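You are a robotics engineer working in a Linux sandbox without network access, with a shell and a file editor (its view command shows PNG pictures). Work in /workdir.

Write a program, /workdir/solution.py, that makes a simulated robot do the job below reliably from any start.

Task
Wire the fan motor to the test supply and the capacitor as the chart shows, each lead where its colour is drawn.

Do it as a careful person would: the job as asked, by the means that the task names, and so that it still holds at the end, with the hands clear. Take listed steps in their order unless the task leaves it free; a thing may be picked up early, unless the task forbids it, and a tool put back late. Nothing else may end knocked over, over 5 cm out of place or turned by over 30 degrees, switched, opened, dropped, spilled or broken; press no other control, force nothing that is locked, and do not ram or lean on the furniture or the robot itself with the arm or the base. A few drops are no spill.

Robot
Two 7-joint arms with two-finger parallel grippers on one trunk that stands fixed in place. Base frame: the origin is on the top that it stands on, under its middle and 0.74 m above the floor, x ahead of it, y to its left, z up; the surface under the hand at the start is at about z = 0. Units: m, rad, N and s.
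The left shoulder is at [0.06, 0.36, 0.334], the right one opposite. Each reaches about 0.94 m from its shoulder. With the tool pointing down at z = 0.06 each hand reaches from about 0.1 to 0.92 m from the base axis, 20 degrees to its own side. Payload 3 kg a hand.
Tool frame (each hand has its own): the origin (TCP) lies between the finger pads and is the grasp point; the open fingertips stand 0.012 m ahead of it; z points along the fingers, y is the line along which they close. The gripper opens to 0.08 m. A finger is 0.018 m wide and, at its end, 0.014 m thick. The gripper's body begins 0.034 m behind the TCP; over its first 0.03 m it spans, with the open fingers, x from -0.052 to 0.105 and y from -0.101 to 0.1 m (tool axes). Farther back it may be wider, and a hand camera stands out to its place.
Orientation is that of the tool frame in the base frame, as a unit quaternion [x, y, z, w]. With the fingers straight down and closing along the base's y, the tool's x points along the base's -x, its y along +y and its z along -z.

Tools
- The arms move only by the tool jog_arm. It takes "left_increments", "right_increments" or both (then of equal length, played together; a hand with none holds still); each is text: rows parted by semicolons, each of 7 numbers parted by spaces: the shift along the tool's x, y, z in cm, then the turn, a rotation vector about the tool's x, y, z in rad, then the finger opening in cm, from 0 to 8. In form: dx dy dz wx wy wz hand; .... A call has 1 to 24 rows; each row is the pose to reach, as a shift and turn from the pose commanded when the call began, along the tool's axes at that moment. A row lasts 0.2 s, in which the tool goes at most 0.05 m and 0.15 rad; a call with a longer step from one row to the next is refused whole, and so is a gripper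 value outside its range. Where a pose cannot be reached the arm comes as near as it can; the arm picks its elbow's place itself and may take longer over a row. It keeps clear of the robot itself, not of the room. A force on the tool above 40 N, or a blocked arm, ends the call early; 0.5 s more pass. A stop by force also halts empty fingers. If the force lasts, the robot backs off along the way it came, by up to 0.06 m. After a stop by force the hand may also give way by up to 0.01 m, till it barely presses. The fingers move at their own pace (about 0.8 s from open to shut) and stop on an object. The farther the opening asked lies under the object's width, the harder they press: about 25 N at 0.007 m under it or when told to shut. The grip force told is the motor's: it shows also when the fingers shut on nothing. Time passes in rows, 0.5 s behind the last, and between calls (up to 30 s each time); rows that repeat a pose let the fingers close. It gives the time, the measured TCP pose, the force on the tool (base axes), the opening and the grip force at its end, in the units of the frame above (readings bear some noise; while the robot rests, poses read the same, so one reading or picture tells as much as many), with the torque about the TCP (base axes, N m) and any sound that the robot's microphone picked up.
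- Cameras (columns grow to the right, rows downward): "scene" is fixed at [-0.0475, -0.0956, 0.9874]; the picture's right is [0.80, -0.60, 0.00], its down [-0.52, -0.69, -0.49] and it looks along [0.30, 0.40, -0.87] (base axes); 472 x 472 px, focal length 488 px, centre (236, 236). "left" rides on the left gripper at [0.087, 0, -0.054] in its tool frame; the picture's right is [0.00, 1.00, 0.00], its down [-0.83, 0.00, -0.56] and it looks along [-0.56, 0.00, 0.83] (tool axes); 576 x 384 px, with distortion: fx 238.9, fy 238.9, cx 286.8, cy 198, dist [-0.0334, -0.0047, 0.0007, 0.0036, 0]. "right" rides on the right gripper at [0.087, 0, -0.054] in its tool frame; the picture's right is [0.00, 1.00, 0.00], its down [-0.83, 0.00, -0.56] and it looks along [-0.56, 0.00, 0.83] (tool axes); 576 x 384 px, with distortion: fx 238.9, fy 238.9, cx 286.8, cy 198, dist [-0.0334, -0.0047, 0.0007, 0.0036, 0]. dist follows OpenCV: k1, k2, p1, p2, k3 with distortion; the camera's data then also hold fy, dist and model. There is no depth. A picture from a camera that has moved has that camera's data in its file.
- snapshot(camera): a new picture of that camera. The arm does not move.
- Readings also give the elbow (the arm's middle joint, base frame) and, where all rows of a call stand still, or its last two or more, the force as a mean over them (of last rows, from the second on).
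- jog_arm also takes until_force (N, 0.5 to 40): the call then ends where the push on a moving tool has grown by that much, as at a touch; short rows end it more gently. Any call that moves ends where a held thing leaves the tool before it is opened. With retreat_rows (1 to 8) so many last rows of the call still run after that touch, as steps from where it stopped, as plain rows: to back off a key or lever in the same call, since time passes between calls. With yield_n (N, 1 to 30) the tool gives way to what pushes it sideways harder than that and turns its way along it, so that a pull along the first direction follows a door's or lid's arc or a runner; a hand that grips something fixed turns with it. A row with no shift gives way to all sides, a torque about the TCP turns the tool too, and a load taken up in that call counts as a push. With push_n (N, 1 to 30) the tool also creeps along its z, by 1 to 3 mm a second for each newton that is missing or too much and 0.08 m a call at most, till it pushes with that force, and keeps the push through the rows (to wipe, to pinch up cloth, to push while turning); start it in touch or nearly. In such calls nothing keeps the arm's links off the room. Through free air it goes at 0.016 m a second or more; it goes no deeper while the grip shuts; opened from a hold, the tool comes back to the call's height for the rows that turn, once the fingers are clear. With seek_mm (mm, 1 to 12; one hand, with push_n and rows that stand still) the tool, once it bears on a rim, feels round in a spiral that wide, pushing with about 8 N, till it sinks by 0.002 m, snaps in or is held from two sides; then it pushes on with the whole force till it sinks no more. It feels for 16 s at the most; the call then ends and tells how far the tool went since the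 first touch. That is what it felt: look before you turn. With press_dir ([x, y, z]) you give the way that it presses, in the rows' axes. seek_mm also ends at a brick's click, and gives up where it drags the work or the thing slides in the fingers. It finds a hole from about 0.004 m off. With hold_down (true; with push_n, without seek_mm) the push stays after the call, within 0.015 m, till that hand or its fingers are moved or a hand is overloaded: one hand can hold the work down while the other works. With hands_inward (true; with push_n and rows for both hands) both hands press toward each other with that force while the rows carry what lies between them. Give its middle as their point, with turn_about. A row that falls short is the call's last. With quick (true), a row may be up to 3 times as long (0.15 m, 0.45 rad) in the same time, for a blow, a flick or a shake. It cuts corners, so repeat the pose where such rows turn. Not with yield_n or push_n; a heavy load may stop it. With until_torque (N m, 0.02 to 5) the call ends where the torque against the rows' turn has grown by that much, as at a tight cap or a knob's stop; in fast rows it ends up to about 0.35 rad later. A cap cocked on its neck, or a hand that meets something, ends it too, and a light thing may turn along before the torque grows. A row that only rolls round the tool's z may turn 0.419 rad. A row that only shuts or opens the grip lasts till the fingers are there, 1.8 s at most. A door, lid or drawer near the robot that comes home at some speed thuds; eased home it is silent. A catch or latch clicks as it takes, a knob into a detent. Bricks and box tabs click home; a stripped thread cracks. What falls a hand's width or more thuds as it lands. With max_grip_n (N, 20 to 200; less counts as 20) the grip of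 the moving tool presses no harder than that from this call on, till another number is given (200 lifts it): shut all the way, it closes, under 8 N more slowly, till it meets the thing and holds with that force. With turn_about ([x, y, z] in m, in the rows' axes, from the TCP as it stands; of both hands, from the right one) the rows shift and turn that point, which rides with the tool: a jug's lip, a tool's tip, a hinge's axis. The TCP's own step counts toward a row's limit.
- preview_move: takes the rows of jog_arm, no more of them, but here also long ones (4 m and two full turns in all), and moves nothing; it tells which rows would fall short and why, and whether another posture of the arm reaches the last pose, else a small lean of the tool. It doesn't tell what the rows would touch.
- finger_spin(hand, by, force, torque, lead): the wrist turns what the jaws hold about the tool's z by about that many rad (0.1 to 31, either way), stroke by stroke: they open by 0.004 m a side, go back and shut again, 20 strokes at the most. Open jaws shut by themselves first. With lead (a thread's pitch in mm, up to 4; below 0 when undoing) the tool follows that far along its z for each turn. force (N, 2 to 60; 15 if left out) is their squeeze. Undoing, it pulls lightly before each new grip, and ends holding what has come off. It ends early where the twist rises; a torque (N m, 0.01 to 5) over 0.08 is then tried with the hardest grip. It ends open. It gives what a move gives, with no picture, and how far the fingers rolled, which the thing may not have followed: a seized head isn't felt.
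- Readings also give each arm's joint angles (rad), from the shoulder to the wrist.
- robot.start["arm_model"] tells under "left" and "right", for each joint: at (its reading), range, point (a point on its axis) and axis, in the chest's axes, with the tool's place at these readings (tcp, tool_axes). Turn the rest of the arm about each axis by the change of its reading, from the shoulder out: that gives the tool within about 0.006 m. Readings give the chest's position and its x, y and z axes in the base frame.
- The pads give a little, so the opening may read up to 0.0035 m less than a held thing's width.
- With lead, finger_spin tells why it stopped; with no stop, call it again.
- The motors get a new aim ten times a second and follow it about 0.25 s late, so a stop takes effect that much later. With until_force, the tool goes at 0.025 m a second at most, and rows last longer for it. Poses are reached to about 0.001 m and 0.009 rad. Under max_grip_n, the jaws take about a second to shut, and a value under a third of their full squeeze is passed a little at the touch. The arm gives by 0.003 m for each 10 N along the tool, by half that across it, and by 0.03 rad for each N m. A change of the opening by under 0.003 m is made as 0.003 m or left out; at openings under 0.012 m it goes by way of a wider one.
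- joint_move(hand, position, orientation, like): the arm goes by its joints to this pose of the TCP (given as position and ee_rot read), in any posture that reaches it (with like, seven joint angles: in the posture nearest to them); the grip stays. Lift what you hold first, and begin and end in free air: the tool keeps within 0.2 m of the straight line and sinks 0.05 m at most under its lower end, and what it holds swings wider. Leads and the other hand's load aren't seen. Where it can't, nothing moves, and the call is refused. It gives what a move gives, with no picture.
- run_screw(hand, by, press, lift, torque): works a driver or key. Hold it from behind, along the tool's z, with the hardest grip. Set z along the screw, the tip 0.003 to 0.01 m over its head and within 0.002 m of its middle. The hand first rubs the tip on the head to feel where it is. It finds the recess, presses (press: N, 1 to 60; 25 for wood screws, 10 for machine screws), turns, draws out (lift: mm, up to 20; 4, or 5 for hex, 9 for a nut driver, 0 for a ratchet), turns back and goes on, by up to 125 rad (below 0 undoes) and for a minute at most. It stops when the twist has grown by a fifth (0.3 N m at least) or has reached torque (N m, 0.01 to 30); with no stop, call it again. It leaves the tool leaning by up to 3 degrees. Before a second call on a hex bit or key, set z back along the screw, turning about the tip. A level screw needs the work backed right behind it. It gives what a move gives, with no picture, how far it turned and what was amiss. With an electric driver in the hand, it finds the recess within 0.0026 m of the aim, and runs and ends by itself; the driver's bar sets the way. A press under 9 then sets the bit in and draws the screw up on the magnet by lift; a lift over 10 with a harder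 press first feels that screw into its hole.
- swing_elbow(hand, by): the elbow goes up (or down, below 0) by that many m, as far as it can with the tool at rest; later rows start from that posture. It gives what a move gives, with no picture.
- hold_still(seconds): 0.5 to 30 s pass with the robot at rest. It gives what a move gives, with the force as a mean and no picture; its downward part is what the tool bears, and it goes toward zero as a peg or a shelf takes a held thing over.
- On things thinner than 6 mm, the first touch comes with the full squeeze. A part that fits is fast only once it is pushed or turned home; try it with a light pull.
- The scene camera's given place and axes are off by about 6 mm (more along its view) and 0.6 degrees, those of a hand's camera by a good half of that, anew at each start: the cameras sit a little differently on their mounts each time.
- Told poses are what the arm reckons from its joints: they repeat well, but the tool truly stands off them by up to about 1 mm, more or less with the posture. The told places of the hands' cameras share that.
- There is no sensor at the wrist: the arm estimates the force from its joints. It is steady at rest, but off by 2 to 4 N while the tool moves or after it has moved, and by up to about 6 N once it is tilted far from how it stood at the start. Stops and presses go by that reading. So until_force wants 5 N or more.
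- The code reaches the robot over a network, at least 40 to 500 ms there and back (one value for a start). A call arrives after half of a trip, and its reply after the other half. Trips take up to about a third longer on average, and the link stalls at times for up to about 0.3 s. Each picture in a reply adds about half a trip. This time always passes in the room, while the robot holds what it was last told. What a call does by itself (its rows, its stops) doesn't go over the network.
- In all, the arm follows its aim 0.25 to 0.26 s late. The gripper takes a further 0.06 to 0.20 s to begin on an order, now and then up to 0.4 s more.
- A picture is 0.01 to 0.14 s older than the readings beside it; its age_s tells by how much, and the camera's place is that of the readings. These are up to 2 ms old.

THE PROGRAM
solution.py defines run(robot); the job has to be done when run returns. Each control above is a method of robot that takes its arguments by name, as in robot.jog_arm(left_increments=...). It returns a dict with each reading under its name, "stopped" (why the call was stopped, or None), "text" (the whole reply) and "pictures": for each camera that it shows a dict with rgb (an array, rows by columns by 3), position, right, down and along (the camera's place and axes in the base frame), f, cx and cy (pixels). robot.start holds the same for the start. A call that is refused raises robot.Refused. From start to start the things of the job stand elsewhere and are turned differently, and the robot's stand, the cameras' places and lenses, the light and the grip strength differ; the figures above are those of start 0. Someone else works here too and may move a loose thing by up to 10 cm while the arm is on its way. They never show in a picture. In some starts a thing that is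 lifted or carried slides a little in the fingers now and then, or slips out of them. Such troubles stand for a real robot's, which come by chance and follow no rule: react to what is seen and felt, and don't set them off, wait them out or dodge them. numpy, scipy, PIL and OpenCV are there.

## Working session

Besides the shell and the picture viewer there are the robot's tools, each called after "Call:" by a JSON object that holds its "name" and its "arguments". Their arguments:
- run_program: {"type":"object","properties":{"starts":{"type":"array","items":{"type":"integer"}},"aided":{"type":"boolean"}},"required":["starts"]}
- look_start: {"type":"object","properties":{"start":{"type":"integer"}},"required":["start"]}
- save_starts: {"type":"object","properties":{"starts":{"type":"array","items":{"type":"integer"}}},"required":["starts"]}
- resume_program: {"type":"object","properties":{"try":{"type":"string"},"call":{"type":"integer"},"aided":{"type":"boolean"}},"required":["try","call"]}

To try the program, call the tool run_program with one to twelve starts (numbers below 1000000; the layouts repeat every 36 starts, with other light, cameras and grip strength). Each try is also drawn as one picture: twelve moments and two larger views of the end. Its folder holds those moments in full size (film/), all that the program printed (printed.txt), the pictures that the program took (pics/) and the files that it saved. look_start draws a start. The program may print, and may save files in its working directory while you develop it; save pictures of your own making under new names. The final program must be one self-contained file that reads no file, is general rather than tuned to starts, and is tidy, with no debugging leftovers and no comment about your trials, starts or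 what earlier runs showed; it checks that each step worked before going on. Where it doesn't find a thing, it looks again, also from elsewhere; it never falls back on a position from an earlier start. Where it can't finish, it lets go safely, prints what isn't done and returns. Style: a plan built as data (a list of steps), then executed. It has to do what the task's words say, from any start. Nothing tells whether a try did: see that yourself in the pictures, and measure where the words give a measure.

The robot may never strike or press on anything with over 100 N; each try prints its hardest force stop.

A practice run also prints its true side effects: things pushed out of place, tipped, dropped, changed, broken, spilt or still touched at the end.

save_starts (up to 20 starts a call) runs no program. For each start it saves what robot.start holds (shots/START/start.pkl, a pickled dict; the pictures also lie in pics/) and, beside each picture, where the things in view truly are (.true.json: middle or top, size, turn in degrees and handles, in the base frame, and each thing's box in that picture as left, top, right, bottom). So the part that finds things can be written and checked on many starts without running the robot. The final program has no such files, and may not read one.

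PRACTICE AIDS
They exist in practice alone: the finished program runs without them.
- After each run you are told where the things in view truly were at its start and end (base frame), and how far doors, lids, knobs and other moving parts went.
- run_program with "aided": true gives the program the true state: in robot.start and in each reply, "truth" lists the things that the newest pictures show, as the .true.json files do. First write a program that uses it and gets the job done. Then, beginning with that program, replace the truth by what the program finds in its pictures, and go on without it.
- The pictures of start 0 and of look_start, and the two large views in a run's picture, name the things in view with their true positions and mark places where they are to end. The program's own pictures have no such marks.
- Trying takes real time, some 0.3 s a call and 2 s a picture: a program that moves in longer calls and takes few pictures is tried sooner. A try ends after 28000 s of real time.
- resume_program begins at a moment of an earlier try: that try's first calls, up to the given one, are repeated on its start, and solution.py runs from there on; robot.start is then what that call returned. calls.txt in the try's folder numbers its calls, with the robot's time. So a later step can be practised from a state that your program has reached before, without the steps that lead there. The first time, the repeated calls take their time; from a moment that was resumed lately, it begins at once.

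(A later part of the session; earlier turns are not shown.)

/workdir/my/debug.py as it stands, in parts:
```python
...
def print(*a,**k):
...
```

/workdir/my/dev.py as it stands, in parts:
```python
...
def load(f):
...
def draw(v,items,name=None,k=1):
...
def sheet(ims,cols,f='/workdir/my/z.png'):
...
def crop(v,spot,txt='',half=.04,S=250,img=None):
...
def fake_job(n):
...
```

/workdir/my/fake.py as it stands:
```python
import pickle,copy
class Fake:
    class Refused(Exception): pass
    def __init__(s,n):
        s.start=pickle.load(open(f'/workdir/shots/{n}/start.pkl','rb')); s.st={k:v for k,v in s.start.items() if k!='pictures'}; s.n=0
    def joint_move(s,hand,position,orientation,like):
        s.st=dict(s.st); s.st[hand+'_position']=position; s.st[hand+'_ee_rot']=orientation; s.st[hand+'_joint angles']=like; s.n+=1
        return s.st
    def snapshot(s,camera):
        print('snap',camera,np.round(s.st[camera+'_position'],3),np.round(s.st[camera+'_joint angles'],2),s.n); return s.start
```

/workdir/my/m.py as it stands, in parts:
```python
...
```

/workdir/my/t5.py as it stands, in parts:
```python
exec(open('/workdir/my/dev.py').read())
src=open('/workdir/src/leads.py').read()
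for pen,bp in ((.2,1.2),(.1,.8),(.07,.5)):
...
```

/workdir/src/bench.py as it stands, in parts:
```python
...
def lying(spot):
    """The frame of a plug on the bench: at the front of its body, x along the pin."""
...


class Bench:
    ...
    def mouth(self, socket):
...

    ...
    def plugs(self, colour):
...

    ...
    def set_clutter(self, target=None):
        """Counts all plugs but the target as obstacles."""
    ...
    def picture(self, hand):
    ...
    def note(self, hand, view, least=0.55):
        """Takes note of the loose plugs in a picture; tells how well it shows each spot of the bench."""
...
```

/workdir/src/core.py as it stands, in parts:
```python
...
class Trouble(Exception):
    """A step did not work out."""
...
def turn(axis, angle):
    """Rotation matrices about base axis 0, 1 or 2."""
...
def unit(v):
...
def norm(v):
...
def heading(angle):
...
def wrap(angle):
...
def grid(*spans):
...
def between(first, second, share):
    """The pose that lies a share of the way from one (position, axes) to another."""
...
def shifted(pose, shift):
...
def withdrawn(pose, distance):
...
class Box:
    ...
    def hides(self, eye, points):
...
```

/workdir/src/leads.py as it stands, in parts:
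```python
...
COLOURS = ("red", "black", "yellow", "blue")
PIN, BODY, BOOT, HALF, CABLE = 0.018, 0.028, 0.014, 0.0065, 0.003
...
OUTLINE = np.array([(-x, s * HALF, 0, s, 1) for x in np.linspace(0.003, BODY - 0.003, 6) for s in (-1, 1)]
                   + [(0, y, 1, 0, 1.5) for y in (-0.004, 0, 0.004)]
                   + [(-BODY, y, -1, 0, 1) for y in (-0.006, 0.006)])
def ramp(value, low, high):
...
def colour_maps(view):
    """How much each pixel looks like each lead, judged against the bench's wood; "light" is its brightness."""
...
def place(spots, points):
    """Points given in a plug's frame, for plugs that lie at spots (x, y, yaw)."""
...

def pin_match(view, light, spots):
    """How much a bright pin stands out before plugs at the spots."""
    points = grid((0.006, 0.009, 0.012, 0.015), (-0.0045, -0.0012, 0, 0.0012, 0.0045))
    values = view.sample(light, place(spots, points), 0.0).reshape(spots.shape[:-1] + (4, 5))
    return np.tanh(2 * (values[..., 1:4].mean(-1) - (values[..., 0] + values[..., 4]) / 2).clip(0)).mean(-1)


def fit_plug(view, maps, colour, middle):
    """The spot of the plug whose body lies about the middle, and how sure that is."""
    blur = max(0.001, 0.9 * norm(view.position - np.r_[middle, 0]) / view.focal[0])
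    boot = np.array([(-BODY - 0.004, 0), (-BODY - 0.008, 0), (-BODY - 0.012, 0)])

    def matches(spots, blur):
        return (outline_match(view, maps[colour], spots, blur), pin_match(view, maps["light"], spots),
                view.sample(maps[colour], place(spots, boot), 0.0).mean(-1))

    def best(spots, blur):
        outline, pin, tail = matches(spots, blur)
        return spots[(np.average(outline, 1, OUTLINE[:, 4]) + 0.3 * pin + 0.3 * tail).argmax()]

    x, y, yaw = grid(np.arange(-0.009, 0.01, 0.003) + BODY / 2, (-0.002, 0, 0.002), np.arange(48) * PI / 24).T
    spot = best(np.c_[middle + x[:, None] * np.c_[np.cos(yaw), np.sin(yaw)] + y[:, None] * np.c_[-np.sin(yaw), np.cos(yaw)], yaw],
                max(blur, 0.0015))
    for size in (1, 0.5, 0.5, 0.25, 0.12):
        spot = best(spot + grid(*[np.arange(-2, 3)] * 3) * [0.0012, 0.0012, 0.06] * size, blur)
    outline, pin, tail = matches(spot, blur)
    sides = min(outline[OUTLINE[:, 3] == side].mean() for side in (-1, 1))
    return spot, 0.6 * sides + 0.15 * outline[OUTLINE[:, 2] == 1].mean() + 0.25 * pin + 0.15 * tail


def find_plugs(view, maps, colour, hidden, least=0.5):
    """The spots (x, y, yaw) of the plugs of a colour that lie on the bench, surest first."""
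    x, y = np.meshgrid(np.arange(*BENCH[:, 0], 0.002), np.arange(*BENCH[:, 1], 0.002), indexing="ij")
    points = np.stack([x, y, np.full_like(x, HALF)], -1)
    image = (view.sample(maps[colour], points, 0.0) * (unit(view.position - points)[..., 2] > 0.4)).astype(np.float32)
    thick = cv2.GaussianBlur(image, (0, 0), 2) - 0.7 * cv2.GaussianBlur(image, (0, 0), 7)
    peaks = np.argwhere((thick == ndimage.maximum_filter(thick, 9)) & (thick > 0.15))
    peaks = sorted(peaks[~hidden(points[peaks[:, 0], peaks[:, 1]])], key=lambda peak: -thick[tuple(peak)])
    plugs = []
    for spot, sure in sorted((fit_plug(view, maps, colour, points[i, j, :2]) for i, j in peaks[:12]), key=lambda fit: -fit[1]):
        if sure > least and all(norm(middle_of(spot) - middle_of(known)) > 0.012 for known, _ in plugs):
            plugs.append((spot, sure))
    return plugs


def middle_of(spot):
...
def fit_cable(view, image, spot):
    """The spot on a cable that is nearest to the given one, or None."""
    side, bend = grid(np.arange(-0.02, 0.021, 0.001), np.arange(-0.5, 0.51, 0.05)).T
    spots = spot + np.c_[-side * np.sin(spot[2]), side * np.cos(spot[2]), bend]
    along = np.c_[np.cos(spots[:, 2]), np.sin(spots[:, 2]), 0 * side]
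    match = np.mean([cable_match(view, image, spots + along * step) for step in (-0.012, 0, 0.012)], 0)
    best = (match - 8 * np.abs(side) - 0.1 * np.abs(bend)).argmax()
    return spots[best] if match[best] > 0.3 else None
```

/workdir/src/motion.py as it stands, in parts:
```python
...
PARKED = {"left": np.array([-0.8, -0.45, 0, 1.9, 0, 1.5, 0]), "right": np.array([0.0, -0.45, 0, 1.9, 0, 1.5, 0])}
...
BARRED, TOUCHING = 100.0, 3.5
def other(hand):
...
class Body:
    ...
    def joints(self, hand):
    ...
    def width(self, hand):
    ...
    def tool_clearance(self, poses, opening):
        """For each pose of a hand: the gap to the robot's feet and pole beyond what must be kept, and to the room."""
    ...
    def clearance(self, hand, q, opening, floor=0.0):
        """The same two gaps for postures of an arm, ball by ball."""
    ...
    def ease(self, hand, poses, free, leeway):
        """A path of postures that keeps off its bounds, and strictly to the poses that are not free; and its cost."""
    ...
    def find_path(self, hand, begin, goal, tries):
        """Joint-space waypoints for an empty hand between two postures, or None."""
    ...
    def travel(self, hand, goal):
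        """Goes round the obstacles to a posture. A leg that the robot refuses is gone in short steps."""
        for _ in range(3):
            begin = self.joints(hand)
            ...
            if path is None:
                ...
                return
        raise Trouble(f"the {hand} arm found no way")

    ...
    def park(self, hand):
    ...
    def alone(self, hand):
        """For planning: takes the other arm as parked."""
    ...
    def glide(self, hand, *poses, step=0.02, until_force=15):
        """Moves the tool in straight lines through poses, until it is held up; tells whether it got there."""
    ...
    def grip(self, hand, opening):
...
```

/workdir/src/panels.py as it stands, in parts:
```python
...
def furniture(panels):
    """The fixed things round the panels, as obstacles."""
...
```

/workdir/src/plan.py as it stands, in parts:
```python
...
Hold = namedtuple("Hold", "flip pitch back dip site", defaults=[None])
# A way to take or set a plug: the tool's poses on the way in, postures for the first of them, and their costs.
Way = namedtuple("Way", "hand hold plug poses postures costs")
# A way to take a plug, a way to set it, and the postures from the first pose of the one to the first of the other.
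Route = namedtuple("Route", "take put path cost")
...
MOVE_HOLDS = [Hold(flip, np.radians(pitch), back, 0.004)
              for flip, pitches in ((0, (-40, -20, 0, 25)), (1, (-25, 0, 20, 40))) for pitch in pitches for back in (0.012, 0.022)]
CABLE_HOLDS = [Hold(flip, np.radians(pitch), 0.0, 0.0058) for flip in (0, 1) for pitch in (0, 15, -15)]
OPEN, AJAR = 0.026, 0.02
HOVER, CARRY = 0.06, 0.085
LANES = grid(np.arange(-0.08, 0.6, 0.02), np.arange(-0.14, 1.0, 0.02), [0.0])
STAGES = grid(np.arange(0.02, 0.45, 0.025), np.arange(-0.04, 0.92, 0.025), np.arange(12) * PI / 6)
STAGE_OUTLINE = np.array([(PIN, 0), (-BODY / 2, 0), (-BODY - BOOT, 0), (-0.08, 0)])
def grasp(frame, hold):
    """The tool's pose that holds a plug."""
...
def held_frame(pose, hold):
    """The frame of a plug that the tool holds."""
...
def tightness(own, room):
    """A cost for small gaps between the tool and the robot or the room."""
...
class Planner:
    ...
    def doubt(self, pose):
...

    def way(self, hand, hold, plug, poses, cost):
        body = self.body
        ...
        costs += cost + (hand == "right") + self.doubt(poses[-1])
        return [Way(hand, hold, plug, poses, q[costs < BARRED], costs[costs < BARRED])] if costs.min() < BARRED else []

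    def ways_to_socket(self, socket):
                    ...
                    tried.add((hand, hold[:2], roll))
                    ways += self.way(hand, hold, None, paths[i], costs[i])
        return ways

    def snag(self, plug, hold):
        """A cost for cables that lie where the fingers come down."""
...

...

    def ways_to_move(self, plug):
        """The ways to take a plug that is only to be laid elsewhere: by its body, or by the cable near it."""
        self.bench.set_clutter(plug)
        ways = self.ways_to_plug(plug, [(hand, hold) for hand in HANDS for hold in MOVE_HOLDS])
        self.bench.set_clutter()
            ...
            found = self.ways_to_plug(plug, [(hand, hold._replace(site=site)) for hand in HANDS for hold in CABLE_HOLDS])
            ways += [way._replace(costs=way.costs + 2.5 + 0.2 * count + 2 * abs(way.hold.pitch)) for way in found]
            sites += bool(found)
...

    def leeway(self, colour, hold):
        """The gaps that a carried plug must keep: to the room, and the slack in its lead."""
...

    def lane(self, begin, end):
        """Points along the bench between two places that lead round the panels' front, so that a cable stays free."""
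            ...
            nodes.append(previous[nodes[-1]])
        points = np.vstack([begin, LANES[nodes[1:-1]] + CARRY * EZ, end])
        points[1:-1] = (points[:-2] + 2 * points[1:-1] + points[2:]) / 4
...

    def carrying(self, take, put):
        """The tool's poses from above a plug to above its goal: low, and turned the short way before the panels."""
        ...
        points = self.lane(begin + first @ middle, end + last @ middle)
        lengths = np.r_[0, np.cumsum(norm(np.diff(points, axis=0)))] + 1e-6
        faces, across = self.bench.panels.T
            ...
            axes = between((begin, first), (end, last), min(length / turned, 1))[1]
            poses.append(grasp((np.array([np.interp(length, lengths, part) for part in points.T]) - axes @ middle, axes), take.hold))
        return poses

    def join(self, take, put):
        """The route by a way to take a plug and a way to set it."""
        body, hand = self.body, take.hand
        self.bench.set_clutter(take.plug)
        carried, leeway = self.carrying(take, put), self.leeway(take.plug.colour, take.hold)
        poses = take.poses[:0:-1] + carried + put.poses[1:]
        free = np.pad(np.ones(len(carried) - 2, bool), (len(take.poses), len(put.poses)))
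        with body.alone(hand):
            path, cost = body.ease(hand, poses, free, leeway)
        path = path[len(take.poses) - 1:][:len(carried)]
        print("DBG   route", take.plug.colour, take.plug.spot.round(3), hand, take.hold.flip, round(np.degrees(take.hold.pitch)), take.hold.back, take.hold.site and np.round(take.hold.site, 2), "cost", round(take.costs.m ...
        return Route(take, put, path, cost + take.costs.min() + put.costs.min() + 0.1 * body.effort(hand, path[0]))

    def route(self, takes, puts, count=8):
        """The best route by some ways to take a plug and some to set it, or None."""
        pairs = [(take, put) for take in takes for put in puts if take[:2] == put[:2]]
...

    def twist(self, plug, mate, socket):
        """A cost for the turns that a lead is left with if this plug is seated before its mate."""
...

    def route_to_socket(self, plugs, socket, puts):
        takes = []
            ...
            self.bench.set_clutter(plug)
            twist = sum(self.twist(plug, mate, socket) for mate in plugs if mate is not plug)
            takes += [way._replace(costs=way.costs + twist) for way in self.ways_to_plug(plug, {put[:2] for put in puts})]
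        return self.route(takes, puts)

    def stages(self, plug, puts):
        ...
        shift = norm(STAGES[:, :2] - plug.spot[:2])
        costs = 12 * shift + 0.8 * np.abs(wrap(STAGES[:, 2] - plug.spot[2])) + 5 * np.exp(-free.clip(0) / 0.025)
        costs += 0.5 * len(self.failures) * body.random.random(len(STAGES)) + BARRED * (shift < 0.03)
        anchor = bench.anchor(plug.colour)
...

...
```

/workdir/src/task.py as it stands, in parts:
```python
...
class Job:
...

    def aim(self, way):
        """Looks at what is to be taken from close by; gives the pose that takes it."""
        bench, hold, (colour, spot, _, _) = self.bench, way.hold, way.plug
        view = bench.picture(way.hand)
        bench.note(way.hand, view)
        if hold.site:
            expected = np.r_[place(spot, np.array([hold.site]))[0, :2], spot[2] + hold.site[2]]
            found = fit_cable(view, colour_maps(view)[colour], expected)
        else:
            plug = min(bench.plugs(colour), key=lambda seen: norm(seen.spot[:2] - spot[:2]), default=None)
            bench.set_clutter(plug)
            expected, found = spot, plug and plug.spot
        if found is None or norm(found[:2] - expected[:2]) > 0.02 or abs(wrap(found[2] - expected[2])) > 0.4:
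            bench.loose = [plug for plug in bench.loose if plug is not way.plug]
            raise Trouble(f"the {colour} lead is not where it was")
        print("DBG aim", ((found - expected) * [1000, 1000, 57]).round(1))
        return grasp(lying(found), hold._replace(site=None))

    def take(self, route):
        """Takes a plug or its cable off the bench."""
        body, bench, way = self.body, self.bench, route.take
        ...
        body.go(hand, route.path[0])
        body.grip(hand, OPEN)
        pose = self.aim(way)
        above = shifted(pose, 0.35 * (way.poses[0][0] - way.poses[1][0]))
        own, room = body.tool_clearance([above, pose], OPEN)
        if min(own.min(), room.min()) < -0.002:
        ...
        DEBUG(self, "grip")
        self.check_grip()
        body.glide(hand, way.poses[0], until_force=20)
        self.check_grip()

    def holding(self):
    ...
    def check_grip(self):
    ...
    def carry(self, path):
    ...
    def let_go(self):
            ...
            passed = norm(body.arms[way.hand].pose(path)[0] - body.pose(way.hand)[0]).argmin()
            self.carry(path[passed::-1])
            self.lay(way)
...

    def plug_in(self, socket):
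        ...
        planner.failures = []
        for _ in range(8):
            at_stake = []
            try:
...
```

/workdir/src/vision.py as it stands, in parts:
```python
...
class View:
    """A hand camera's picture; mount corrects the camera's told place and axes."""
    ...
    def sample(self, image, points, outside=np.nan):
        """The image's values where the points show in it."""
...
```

View /workdir/runs/021_start0/film.png

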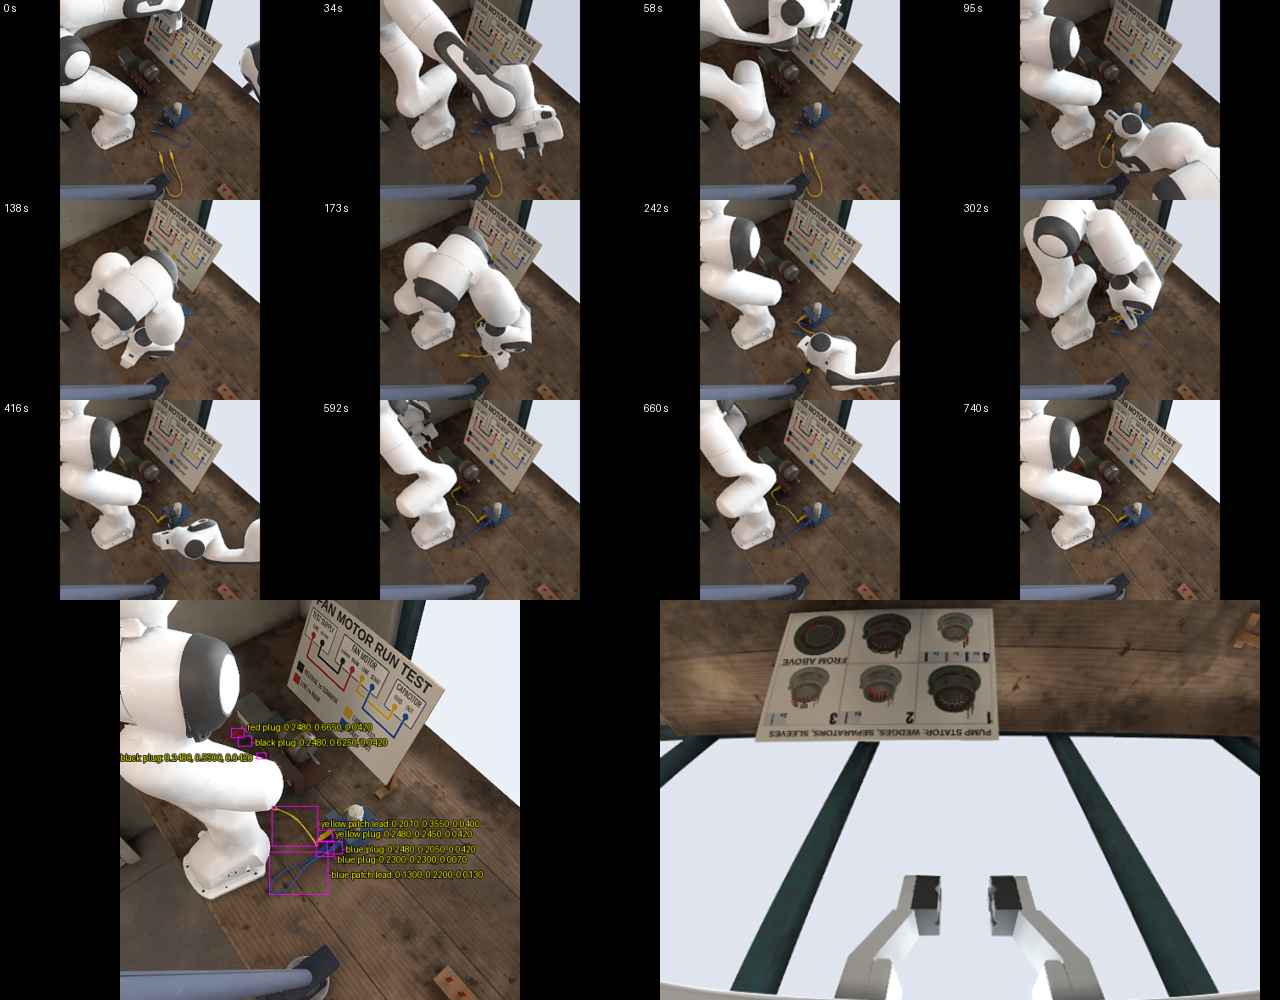

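```bash
cd /workdir && cat my/mm.py; ls runs/021_start0/pics | grep png | tr '\n' ' '; grep -n snapshot runs/021_start0/calls.txt | awk '{print $1,$2,$3,$4,$5}' | tr '\n' ';' | cut -c1-2500
```

```text
import sys,glob,subprocess
# usage: mm.py run from to [cols scale]  -> montage of pics whose number is in range
r=sys.argv[1]; a,b=int(sys.argv[2]),int(sys.argv[3])
F=[f for f in sorted(glob.glob(f'/workdir/runs/{r}/pics/*.png')) if a<=int(f.split('/')[-1].split('_')[0])<=b]
print(' '.join(f.split('/')[-1][:-4] for f in F))
subprocess.run(['python','/workdir/my/m.py',sys.argv[4] if len(sys.argv)>4 else '4',sys.argv[5] if len(sys.argv)>5 else '.62','.7']+F[:16])
000_left.png 000_right.png 000_scene.png 005_right.png 007_left.png 014_left.png 023_left.png 031_left.png 038_left.png 043_left.png 054_right.png 059_right.png 070_right.png 083_left.png 088_left.png 093_left.png 108_left.png 113_left.png 117_left.png 127_left.png 130_left.png 134_left.png 139_left.png 149_right.png 154_right.png 164_right.png 173_left.png 178_left.png 193_left.png 205_left.png 210_left.png 214_left.png 222_left.png 225_left.png 235_right.png 239_right.png 246_right.png 257_left.png 263_left.png 265_left.png 268_left.png 272_left.png 279_left.png 285_left.png 288_left.png 293_left.png 301_left.png 308_left.png 314_left.png 318_left.png 326_left.png 332_left.png 337_left.png 341_left.png 348_left.png 352_left.png 358_left.png 362_left.png 366_left.png 373_left.png 378_left.png 382_left.png 390_left.png 4:4 5.6 s snapshot ;6:6 8.6 s snapshot ;11:11 15.8 s snapshot ;18:18 29.9 s snapshot ;23:23 42.4 s snapshot ;28:28 55.1 s snapshot ;32:32 61.6 s snapshot ;40:40 77.3 s snapshot ;44:44 83.0 s snapshot ;52:52 100.3 s snapshot ;62:62 122.0 s snapshot ;66:66 132.5 s snapshot ;70:70 137.9 s snapshot ;82:82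 164.2 s snapshot ;86:86 174.7 s snapshot ;90:90 180.1 s snapshot ;98:98 197.3 s snapshot ;101:101 202.9 s snapshot ;104:104 207.6 s snapshot ;108:108 218.3 s snapshot ;117:117 239.2 s snapshot ;121:121 244.6 s snapshot ;130:130 263.0 s snapshot ;138:138 281.9 s snapshot ;142:142 287.4 s snapshot ;155:155 321.4 s snapshot ;166:166 349.2 s snapshot ;170:170 360.6 s snapshot ;174:174 366.2 s snapshot ;181:181 381.1 s snapshot ;184:184 388.2 s snapshot ;193:193 405.7 s snapshot ;197:197 410.9 s snapshot ;203:203 423.7 s snapshot ;213:213 445.7 s snapshot ;218:218 483.0 s snapshot ;220:220 486.8 s snapshot ;223:223 491.4 s snapshot ;227:227 496.9 s snapshot ;233:233 510.5 s snapshot ;239:239 522.8 s snapshot ;242:242 528.3 s snapshot ;246:246 533.7 s snapshot ;254:254 556.4 s snapshot ;260:260 573.0 s snapshot ;266:266 584.1 s snapshot ;270:270 589.4 s snapshot ;277:277 603.9 s snapshot ;283:283 621.8 s snapshot ;287:287 628.2 s snapshot ;291:291 633.4 s snapshot ;298:298 647.4 s snapshot ;302:302 653.2 s snapshot ;307:307 662.7 s snapshot ;311:311 669.4 s snapshot ;315:315 674.7 s snapshot ;322:322 687.1 s snapshot ;326:326 695.0 s snapshot ;330:330 700.4 s snapshot ;338:338 723.8 s snapshot ;
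```

```bash
cd /workdir/runs/021_start0/pics && python /workdir/my/m.py 3 .8 .7 083_left.png 108_left.png 134_left.png 139_left.png 205_left.png 225_left.png 257_left.png 285_left.png 332_left.png 348_left.png 352_left.png 358_left.png
```

```text
Traceback (most recent call last):
  File "/workdir/my/m.py", line 9, in <module>
    im=cv2.resize(im,None,fx=k,fy=k,interpolation=cv2.INTER_CUBIC if k>1 else cv2.INTER_AREA); cv2.putText(im,f.split('/')[-3][-8:]+' '+f.split('/')[-1][:-4],(3,14),0,.5,(0,255,0),1); ims.append(im)
                                                                                                              ~~~~~~~~~~~~^^^^
IndexError: list index out of range
```

View /workdir/my/z.png

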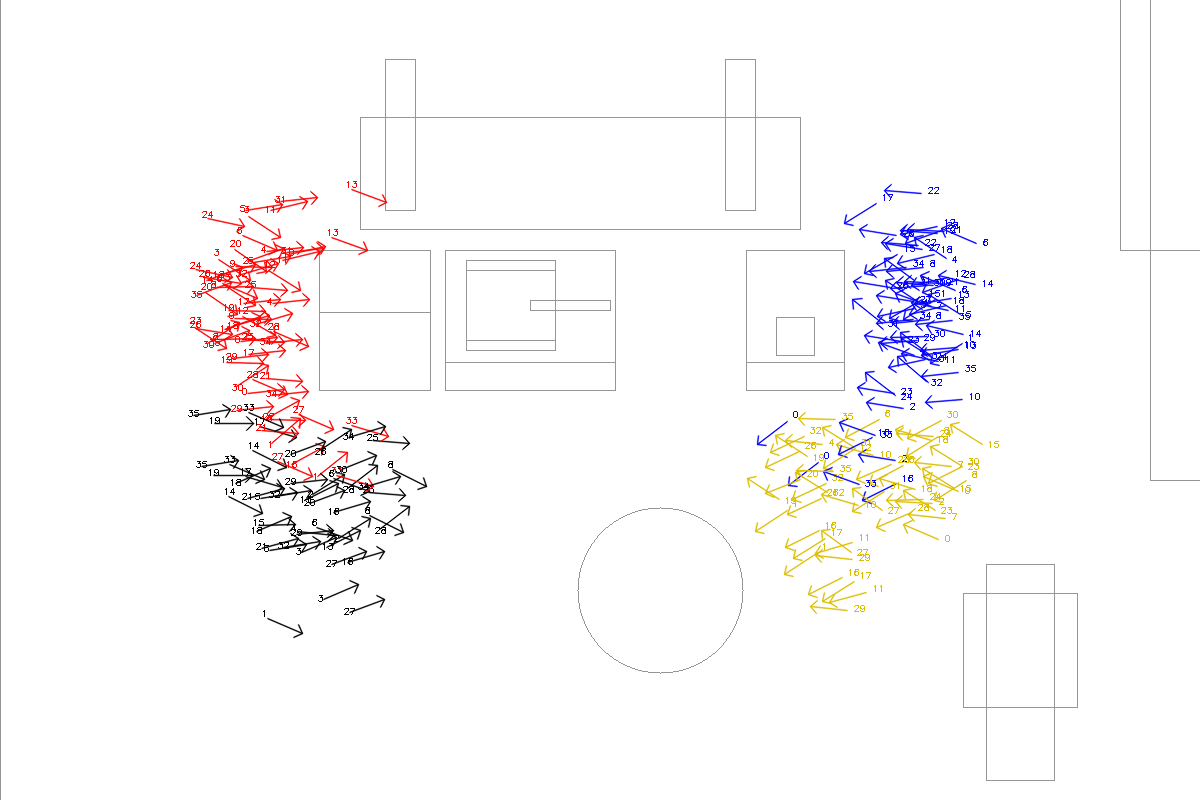

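```bash
cd /workdir && cat > my/pp.py <<'E'
import sys,glob,subprocess
# usage: pp.py run cols scale n n n ...
r=sys.argv[1]; F=[glob.glob(f'/workdir/runs/{r}*/pics/{int(n):03d}_*.png')[0] for n in sys.argv[4:]]
subprocess.run(['python','/workdir/my/m.py',sys.argv[2],sys.argv[3],'.7']+F)
E
python my/pp.py 021 3 .8 83 108 134 139 205 225 257 285 332 348 352 358
```

```text
(no output)
```

View /workdir/my/z.png

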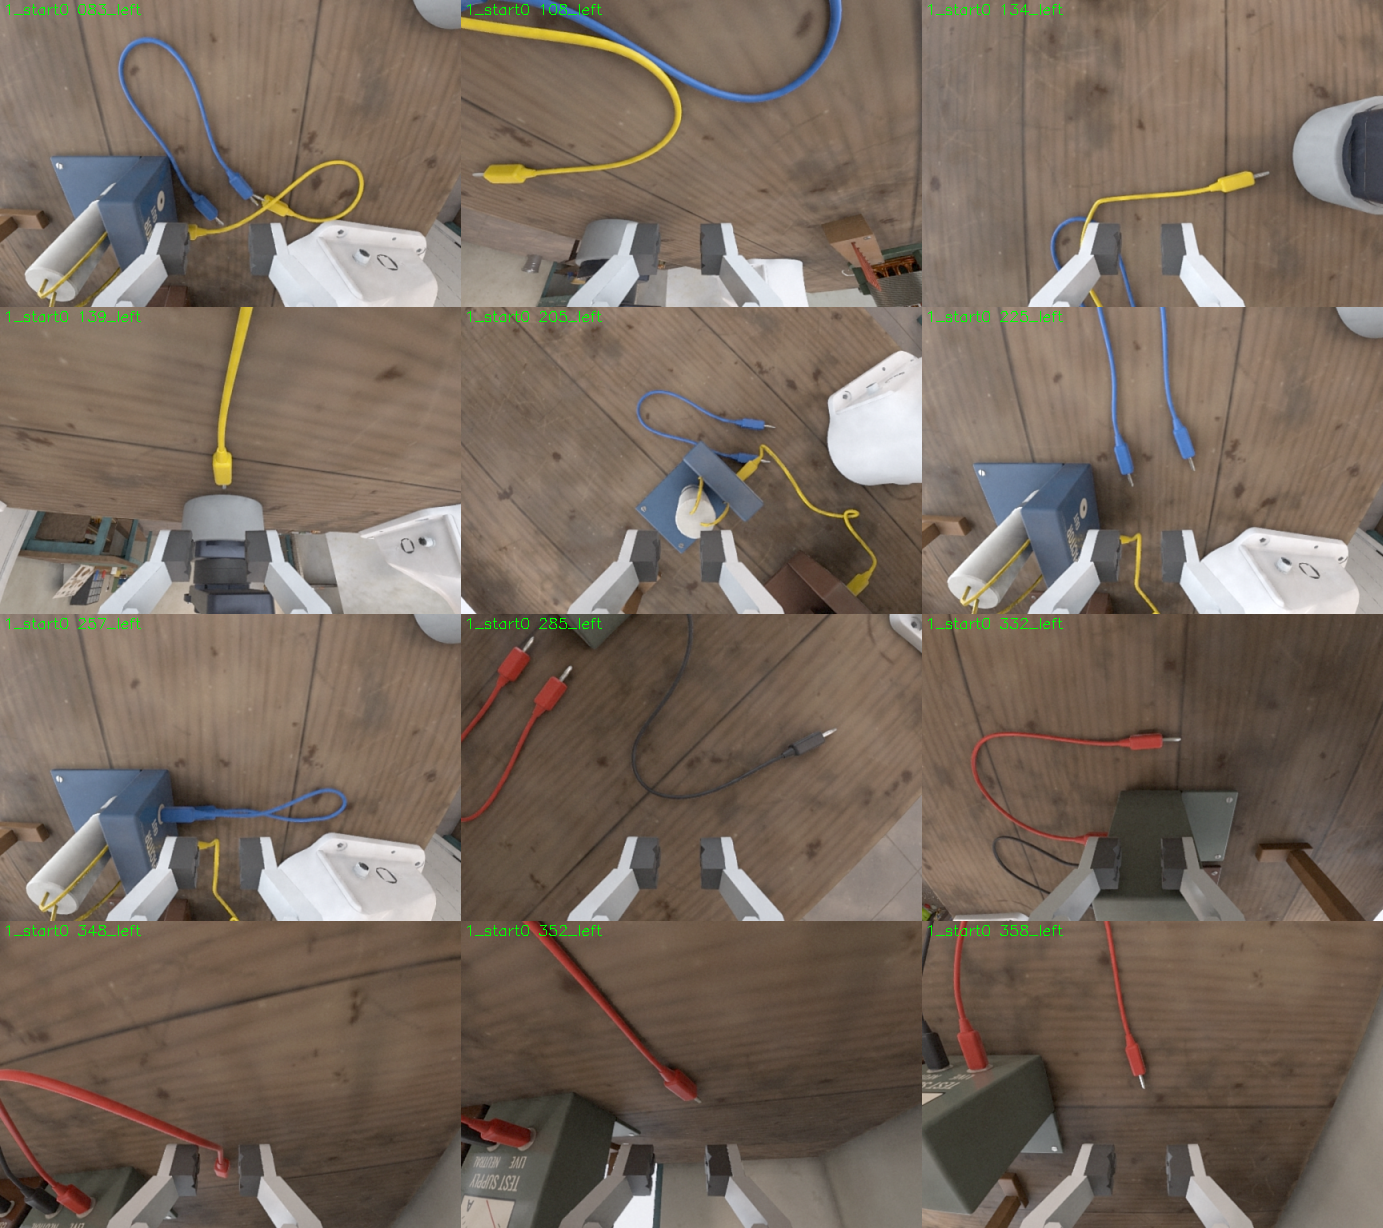

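```bash
cd /workdir && ls runs/021_start0/pics | sed 's/^[0-9]*_//' | sort | uniq -c; ls runs/021_start0; ls runs | tr '\n' ' '; python -c "
import json,glob
f=sorted(glob.glob('runs/021_start0/pics/348*'));print(f)
for x in f:
    if x.endswith('json'): print(open(x).read()[:1500].replace('\n','').replace('  ',''))"
```

```text
     51 left.json
     51 left.png
     11 right.json
     11 right.png
      1 scene.json
      1 scene.png
cal.json
calls.txt
film
film.png
log.txt
pics
printed.txt
solution.py
002_start1 004_start0 005_start13 005_start29 006_start27 006_start29 007_start0 007_start1 007_start10 007_start11 007_start2 007_start3 007_start4 007_start5 007_start6 007_start7 007_start8 007_start9 008_start5 009_start5 010_start5 011_start5 012_start5 013_start5 014_start3 015_start16 015_start5 016_start16 017_start16 018_start16 019_start5 020_start0 020_start13 021_start0 ['runs/021_start0/pics/348_left.json', 'runs/021_start0/pics/348_left.png']
{"position": [0.0908, 0.8425, 0.1255], "right": [0.2229, 0.9749, -0.0013], "down": [0.8066, -0.1837, 0.5617], "along": [0.5474, -0.1263, -0.8274], "f": 238.9, "cx": 286.8, "cy": 198.0, "fy": 238.9, "dist": [-0.0334, -0.0047, 0.0007, 0.0036, 0], "model": "radial", "age_s": 0.107}
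```

```bash
cd /workdir && python - <<'E'
s=open('src/leads.py').read()
s=s.replace('''def pin_match(view, light, spots):
    """How much a bright pin stands out before plugs at the spots."""
    points = grid((0.006, 0.009, 0.012, 0.015), (-0.0045, -0.0012, 0, 0.0012, 0.0045))
    values = view.sample(light, place(spots, points), 0.0).reshape(spots.shape[:-1] + (4, 5))
    return np.tanh(2 * (values[..., 1:4].mean(-1) - (values[..., 0] + values[..., 4]) / 2).clip(0)).mean(-1)
''','''def pin_match(view, light, image, spots):
    """How much a bright pin, not a coloured cable, stands out before plugs at the spots."""
    points = place(spots, grid((0.006, 0.009, 0.012, 0.015), (-0.0045, -0.0012, 0, 0.0012, 0.0045)))
    bright, coloured = (view.sample(values, points, 0.0).reshape(spots.shape[:-1] + (4, 5)) for values in (light, image))
    shine = np.tanh(2 * (bright[..., 1:4].mean(-1) - (bright[..., 0] + bright[..., 4]) / 2).clip(0))
    return (shine - 1.5 * ramp(coloured[..., 1:4].mean(-1), 0.4, 0.9)).mean(-1)
''')
s=s.replace('pin_match(view, maps["light"], spots)','pin_match(view, maps["light"], maps[colour], spots)')
open('src/leads.py','w').write(s)
E
cat > my/det.py <<'E'
exec(open('/workdir/my/dev.py').read())
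# det.py run n n n : detections with scores
r=glob.glob(f'/workdir/runs/{sys.argv[1]}*')[0]; cal=json.load(open(r+'/cal.json')); ims=[]
F=[glob.glob(f'{r}/pics/{int(n):03d}_*.png')[0] for n in sys.argv[2:]] or [f for f in sorted(glob.glob(r+'/pics/*.png')) if '/000' not in f]
for f in F:
    hand=f[:-4].split('_')[-1]; v=View(load(f),np.array(cal['mounts'][hand])); m=colour_maps(v); out=[]; items=[]
    B=furniture(np.array(cal['panels']))
    hid=lambda p:np.any([b.hides(v.position,p) for b in B],0)|(norm(p-v.position)>.5)
    for c in COLOURS:
        for sp,su in find_plugs(v,m,c,hid,.4): out.append(f'{c[:3]}({sp[0]:.3f},{sp[1]:.3f},{np.degrees(wrap(sp[2])):.0f}):{su:.2f}'); items.append((sp,f'{c[0]}{su:.2f}'))
    print(f.split('/')[-1][:3],' '.join(out)); ims.append(draw(v,items,f.split('/')[-1][:3]))
sheet([cv2.resize(i,None,fx=.8,fy=.8,interpolation=cv2.INTER_AREA) for i in ims[:12]],3)
E
python my/det.py 021 43 54 83 108 134 139 205 225 257 279 285 288 332 348 352 358 362
```

```text
043 bla(0.216,0.373,110):0.50 bla(0.247,0.203,-81):0.49 yel(0.168,0.086,68):1.07 yel(0.119,0.107,69):1.01 blu(0.170,0.223,127):1.04 blu(0.211,0.253,129):0.96
054 yel(0.122,0.109,67):0.94 yel(0.170,0.089,66):0.84
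083 bla(0.131,0.370,120):0.41 yel(0.148,0.233,-27):0.78 blu(0.171,0.223,128):0.85 blu(0.212,0.253,129):0.83
108 yel(0.047,0.161,139):0.59 blu(0.223,0.122,112):0.43
134 yel(0.096,0.023,-165):1.05
139 yel(0.088,0.019,-164):0.73 yel(0.135,0.031,11):0.71
205 yel(0.247,0.253,-3):0.72 yel(0.247,0.512,4):0.68 yel(0.158,0.423,143):0.50 yel(0.188,0.251,179):0.40 blu(0.170,0.222,127):0.89 blu(0.214,0.251,128):0.69
225 bla(0.150,0.369,130):0.47 blu(0.155,0.164,113):1.05 blu(0.219,0.183,104):1.03
257 bla(0.277,0.379,70):0.52 bla(0.149,0.374,131):0.45 blu(0.206,0.225,-162):0.45
279 bla(0.229,0.620,-2):0.67 bla(0.179,0.643,149):0.50
285 red(0.258,0.746,-80):0.92 red(0.310,0.753,-80):0.82 bla(0.039,0.604,-107):0.97
288 bla(0.039,0.604,-107):1.09 bla(0.045,0.707,62):0.46 bla(0.098,0.691,86):0.44
332 red(0.308,0.758,4):0.93
348 red(0.249,0.805,166):0.61 bla(0.349,0.828,7):0.42
352 
358 red(0.280,0.804,16):1.01 red(0.230,0.635,167):0.49 bla(0.479,0.870,31):0.44
362 red(0.281,0.804,15):1.12 red(0.248,0.621,0):0.68 red(0.208,0.616,-165):0.44 bla(0.309,0.838,-163):0.54 bla(0.381,0.772,-29):0.48
```

```bash
cd /workdir && cat > my/det2.py <<'E'
exec(open('/workdir/my/dev.py').read())
r=glob.glob(f'/workdir/runs/{sys.argv[1]}*')[0]; cal=json.load(open(r+'/cal.json')); A=[];Bm=[]
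for a in sys.argv[2:]:
    n,c,x,y,yaw=a.split(','); f=glob.glob(f'{r}/pics/{int(n):03d}_*.png')[0]; v=View(load(f),np.array(cal['mounts'][f[:-4].split('_')[-1]])); m=colour_maps(v)
    sp,su=fit_plug(v,m,c,middle_of(np.array([float(x),float(y),np.radians(float(yaw))]))[:2])
    A.append(crop(v,sp,f'{n} {su:.2f}',.045,220)); Bm.append(crop(v,sp,'',.045,220,m[c]))
sheet(A+Bm,len(A))
E
python my/det2.py 021 139,yellow,.135,.031,11 348,red,.249,.805,166 257,blue,.206,.225,-162 108,yellow,.047,.161,139 362,black,.309,.838,-163 257,black,.277,.379,70
```

```text
(no output)
```

View /workdir/my/z.png

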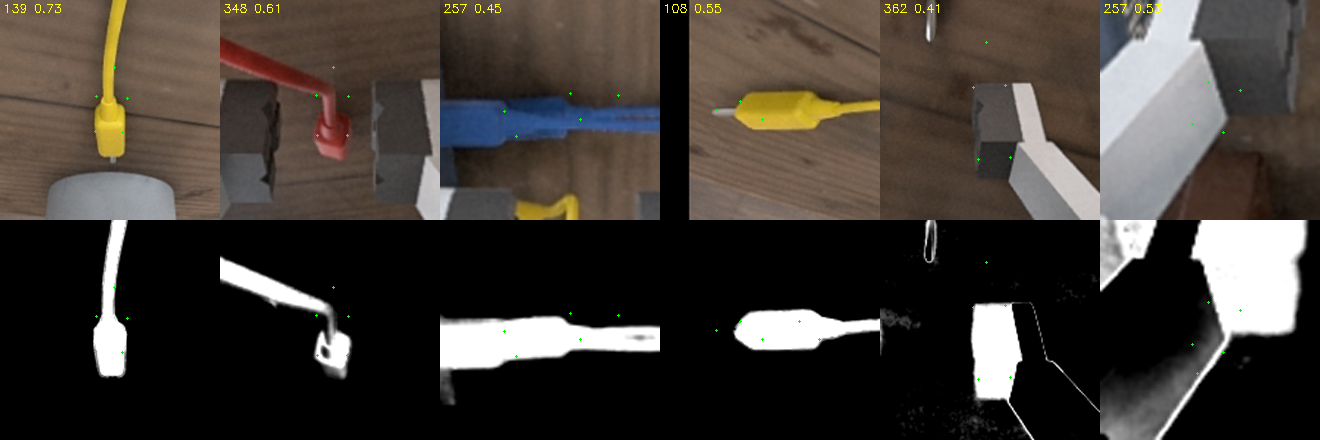

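```bash
cd /workdir && python - <<'E'
s=open('src/leads.py').read()
s=s.replace("ramp(coloured[..., 1:4].mean(-1), 0.4, 0.9)","ramp(coloured.mean(-1), 0.25, 0.55)")
s=s.replace('''def fit_plug(view, maps, colour, middle):
    """The spot of the plug whose body lies about the middle, and how sure that is."""''','''def fit_plug(view, maps, colour, middle, yaws=np.arange(48) * PI / 24, reach=0.002):
    """The spot of the plug whose body lies about the middle, and how sure that is."""''')
s=s.replace("(-0.002, 0, 0.002), np.arange(48) * PI / 24).T","np.arange(-reach, reach + 0.001, 0.002), yaws).T")
s=s.replace("(unit(view.position - points)[..., 2] > 0.4)","(unit(view.position - points)[..., 2] > 0.5)")
s=s.replace("    return spot, 0.6 * sides + 0.15 * outline[OUTLINE[:, 2] == 1].mean() + 0.25 * pin + 0.15 * tail",
"    return spot, 0.6 * sides + 0.15 * outline[OUTLINE[:, 2] == 1].mean() + 0.25 * pin + 0.25 * tail - 0.1")
open('src/leads.py','w').write(s)

s=open('src/plan.py').read()
s=s.replace('''# A way to take or set a plug: the tool's poses on the way in, postures for the first of them, and their costs.
Way = namedtuple("Way", "hand hold plug poses postures costs")''','''# A way to take or set a plug: the tool's poses on the way in, the fingers' opening, postures for the first pose, their costs.
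Way = namedtuple("Way", "hand hold plug poses opening postures costs")''')
s=s.replace("the postures from the first pose of the one to the first of the other.","the postures from above the plug to before its goal.")
s=s.replace("(0, (-40, -20, 0, 25)), (1, (-25, 0, 20, 40))","(0, (-40, -20, 0, 20)), (1, (-15, 0, 20, 40))")
s=s.replace("OPEN, AJAR = 0.026, 0.02\nHOVER, CARRY = 0.06, 0.085","WIDE, OPEN, AJAR = 0.034, 0.026, 0.02\nHOVER, LOW, HIGH = 0.06, 0.035, 0.085")
s=s.replace("np.arange(12) * PI / 6)","np.arange(-4, 5) * PI / 6)")
s=s.replace("def way(self, hand, hold, plug, poses, cost):","def way(self, hand, hold, plug, poses, opening, cost):")
s=s.replace("[Way(hand, hold, plug, poses, q[","[Way(hand, hold, plug, poses, opening, q[")
s=s.replace("self.way(hand, hold, None, paths[i], costs[i])","self.way(hand, hold, None, paths[i], AJAR, costs[i])")
a=s.index("    def snag(self"); b=s.index("    def ways_to_move(self")
s=s[:a]+'''    def snag(self, plug, pose, opening):
        """A cost for cables that lie where the fingers come down."""
        across = pose[1][:2, 1]
        cost = 0
        for lead in self.bench.loose:
            along, aside = np.abs((lead.cable[:, :2] - pose[0][:2]) @ [[-across[1], across[0]], across]).T
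            cost += 3 * ((along < 0.015) & (aside < opening / 2 + 0.016) & (aside >= 0.008 * (lead.colour == plug.colour))).any()
        return cost

    def ways_to_plug(self, plug, grips, skews=(0.0,)):
        """The ways to take a plug off the bench, or to lay it there, with the given pairs of hand and hold.
        Fingers that come down askew turn the plug as they shut."""
        ways = []
        for hand, hold in grips:
            options = []
            for skew in skews:
                pose = grasp(lying(plug.spot), hold._replace(back=0, site=(-hold.back, 0, skew)) if skew else hold)
                opening = WIDE if skew else OPEN
                for above, cost in ((shifted(pose, HOVER * EZ), 0), (withdrawn(pose, HOVER), 0.3)):
                    own, room = self.body.tool_clearance([above, between(above, pose, 0.5), pose], opening)
                    cost += tightness(own, room - 0.002).max() + 3 * abs(skew) + self.snag(plug, pose, opening)
                    options.append((cost + self.doubt(pose), cost, [above, pose], opening))
            _, cost, poses, opening = min(options, key=lambda option: option[0])
            if cost < BARRED:
                ways += self.way(hand, hold, plug, poses, opening, cost)
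        return ways

'''+s[b:]
s=s.replace("for hand in HANDS for hold in MOVE_HOLDS])","for hand in HANDS for hold in MOVE_HOLDS], SKEWS)")
s=s.replace("WIDE, OPEN, AJAR =","SKEWS = (0.0, -0.55, 0.55)\nWIDE, OPEN, AJAR =")
s=s.replace("self.ways_to_plug(plug, {put[:2] for put in puts})]\n        return self.route(takes, puts)","self.ways_to_plug(plug, {put[:2] for put in puts}, SKEWS)]\n        return self.route(takes, puts)")
s=s.replace("way.costs + 2.5 + 0.2 * count","way.costs + 2.5 + 0.4 * count")
s=s.replace("def lane(self, begin, end):","def lane(self, begin, end, height):").replace("+ CARRY * EZ, end","+ height * EZ, end")
a=s.index("    def carrying(self"); b=s.index("        lengths = np.r_[0, np.cumsum")
s=s[:a]+'''    def carrying(self, begin, end, hold, height):
        """The tool's poses as it carries a plug from one pose to another, turning it the short way before the panels."""
        (begin, first), (end, last) = held_frame(begin, hold), held_frame(end, hold)
        middle = np.array([-BODY / 2, 0, 0])
        points = self.lane(begin + first @ middle, end + last @ middle, height)
'''+s[b:]
s=s.replace("- axes @ middle, axes), take.hold))","- axes @ middle, axes), hold))")
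a=s.index("    def join(self"); b=s.index('        print("DBG   route"')
s=s[:a]+'''    def join(self, take, put):
        """The route by a way to take a plug and a way to set it. It keeps low, so that the plug's mate stays where it lies,
        unless the plug has to pass over its seated mate."""
        body, hand, colour = self.body, take.hand, take.plug.colour
        self.bench.set_clutter(take.plug)
        passing = put.plug is None and self.bench.due(colour) == 1
        lifted = between(*take.poses, 0.0 if passing else 0.55)
        arrived = between(*put.poses[:2], 0.0 if passing else 0.55 if put.plug else 0.8)
        carried = self.carrying(lifted, arrived, take.hold, HIGH if passing else LOW)
        poses = take.poses + carried + put.poses[1:] + put.poses[:1]
        free = np.pad(np.ones(len(carried) - 2, bool), (3, len(put.poses) + 1))
        with body.alone(hand):
            path, cost = body.ease(hand, poses, free, self.leeway(colour, take.hold))
        path = np.vstack([path[0], path[2:2 + len(carried)]])
'''+s[b:]
a=s.index("    def twist(self"); b=s.index("    def route_to_socket(self")
s=s[:a]+'''    def crossing(self, plug, mate, socket):
        """Whether seating this plug first would swing its mate in before the panels, where it is hard to get at."""
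        return (mate.spot - plug.spot) @ heading(plug.spot[2] + PI / 2) * (self.bench.panels[1, 1] - self.bench.mouth(socket)[1]) > 0

'''+s[b:]
s=s.replace("twist = sum(self.twist(plug, mate, socket) for mate in plugs if mate is not plug)","cost = 5 * any(self.crossing(plug, mate, socket) for mate in plugs)").replace("way.costs + twist","way.costs + cost")
s=s.replace("0.8 * np.abs(wrap(STAGES[:, 2] - plug.spot[2]))","0.8 * np.abs(STAGES[:, 2] - wrap(plug.spot[2])) + 0.3 * np.abs(STAGES[:, 2])")
s=s.replace("BARRED * (shift < 0.03)","BARRED * ((shift < 0.03) | (np.abs(STAGES[:, 2] - wrap(plug.spot[2])) > 3))")
open('src/plan.py','w').write(s)

s=open('src/task.py').read()
a=s.index("    def aim(self"); b=s.index("    def take(self")
s=s[:a]+'''    def aim(self, way):
        """Looks at what is to be taken from close by; gives the pose that takes it."""
        bench, hold, (colour, spot, _, _) = self.bench, way.hold, way.plug
        view = bench.picture(way.hand)
        bench.note(way.hand, view)
        if hold.site:
            expected = np.r_[place(spot, np.array([hold.site]))[0, :2], spot[2] + hold.site[2]]
            found, sure = fit_cable(view, colour_maps(view)[colour], expected)
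        else:
            expected = spot
            found, sure = fit_plug(view, colour_maps(view), colour, middle_of(spot)[:2], spot[2] + np.arange(-3, 4) * 0.12, 0.014)
            bench.set_clutter(min(bench.plugs(colour), key=lambda seen: norm(seen.spot[:2] - found[:2]), default=None))
        print("DBG aim", ((found - expected) * [1000, 1000, 57]).round(1), round(sure, 2))
        if sure < 0.45:
            bench.loose = [plug for plug in bench.loose if plug is not way.plug]
            raise Trouble(f"the {colour} lead is not where it was")
        (position, axes), spin = way.poses[1], turn(2, found[2] - expected[2])
        return lying(found)[0] + spin @ (position - lying(expected)[0]), spin @ axes

'''+s[b:]
s=s.replace("body.grip(hand, OPEN)","body.grip(hand, way.opening)").replace("[above, pose], OPEN)","[above, pose], way.opening)")
s=s.replace('''        self.check_grip()
        body.glide(hand, way.poses[0], until_force=20)
        self.check_grip()
''','''        self.check_grip()
''')
s=s.replace("self.carry(path[passed::-1])","self.carry(path[max(passed, 1):0:-1])")
s=s.replace("for _ in range(8):\n            at_stake","for _ in range(12):\n            at_stake")
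open('src/task.py','w').write(s)
s=open('src/leads.py').read()
s=s.replace('''    """The spot on a cable that is nearest to the given one, or None."""''','''    """The spot on a cable that is nearest to the given one, and how sure that is."""''')
s=s.replace("    return spots[best] if match[best] > 0.3 else None","    return spots[best], 1.5 * match[best]")
open('src/leads.py','w').write(s)
s=open('src/motion.py').read()
s=s.replace('''        raise Trouble(f"the {hand} arm found no way")''','''        print("DBG noway", hand, self.joints(hand).round(3).tolist(), goal.round(3).tolist(), self.width(hand))
        raise Trouble(f"the {hand} arm found no way")''')
open('src/motion.py','w').write(s)
E
python my/det.py 021 43 54 83 108 134 139 205 225 257 279 285 288 332 348 352 358 362 | sed 's/bla([^)]*):0.4[0-9]//g'
cat > my/t11.py <<'E'
exec(open('/workdir/my/dev.py').read())
P=print; print=lambda *a:None
j=fake_job(0); b=j.body; pl=j.planner; b.park('right'); j.bench.seated={'FEED','LINK','OUT'}
pg=Plug('blue',np.array([.211,.229,3.242]),np.zeros((0,3)),0); j.bench.loose=[pg]; j.bench.set_clutter()
w=pl.ways_to_plug(pg,[('left',Hold(0,.2617,0.,.0058,(-.105,-.081,1.35)))])
for x in w:
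    P(x.poses[0][0],np.c_[x.postures,x.costs].round(2))
    for q in x.postures:
        t=time.time(); r=b.find_path('left',PARKED['left'],q,700); P(np.min(b.clearance('left',q,.03,.04),2).ravel(),r and len(r),time.time()-t)
E
python my/t11.py
```

```text
043 bla(0.216,0.373,110):0.50  yel(0.168,0.086,68):1.07 yel(0.119,0.107,69):1.01 blu(0.170,0.223,127):1.04 blu(0.211,0.253,129):0.96
054 yel(0.122,0.109,67):0.94 yel(0.170,0.089,66):0.84
083  yel(0.148,0.233,-27):0.78 blu(0.171,0.223,128):0.85 blu(0.212,0.253,128):0.84
108 blu(0.223,0.122,112):0.43
134 yel(0.096,0.023,-165):1.05
139 yel(0.136,0.031,12):0.69
205 yel(0.247,0.253,-3):0.72 yel(0.247,0.512,4):0.68 yel(0.158,0.423,143):0.51 yel(0.190,0.400,105):0.41 yel(0.188,0.251,179):0.40 blu(0.170,0.222,127):0.89 blu(0.214,0.251,128):0.69
225  blu(0.155,0.164,113):1.05 blu(0.219,0.183,104):1.03
257  blu(0.206,0.225,-162):0.45
279 bla(0.229,0.620,-2):0.67 bla(0.179,0.643,149):0.50
285 red(0.258,0.746,-80):0.92 red(0.310,0.753,-80):0.82 bla(0.039,0.604,-107):0.97
288 bla(0.039,0.604,-107):1.09  
332 red(0.308,0.758,4):0.93
348 red(0.249,0.805,165):0.58
352 
358 red(0.280,0.804,16):1.01 red(0.229,0.635,167):0.47 
362 red(0.281,0.804,15):1.12 red(0.248,0.621,0):0.68 bla(0.309,0.838,-163):0.50 
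[0.3076 0.3223 0.0746] [[-0.48  0.28  0.24  2.66 -2.6  -0.35  0.69  2.68]
 [-0.19  0.27 -0.09  2.7  -2.37 -0.38  0.42  2.63]
 [ 0.08  0.28 -0.39  2.73 -2.2  -0.43  0.24  3.15]
 [ 0.42  0.32 -0.73  2.77 -2.03 -0.51  0.06  3.63]]
[0.0467 0.0036] 4 0.8171389102935791
[0.0467 0.0036] 5 0.8528821468353271
[0.0467 0.0036] None 1.3764622211456299
[0.0387 0.0036] None 1.3443989753723145
```

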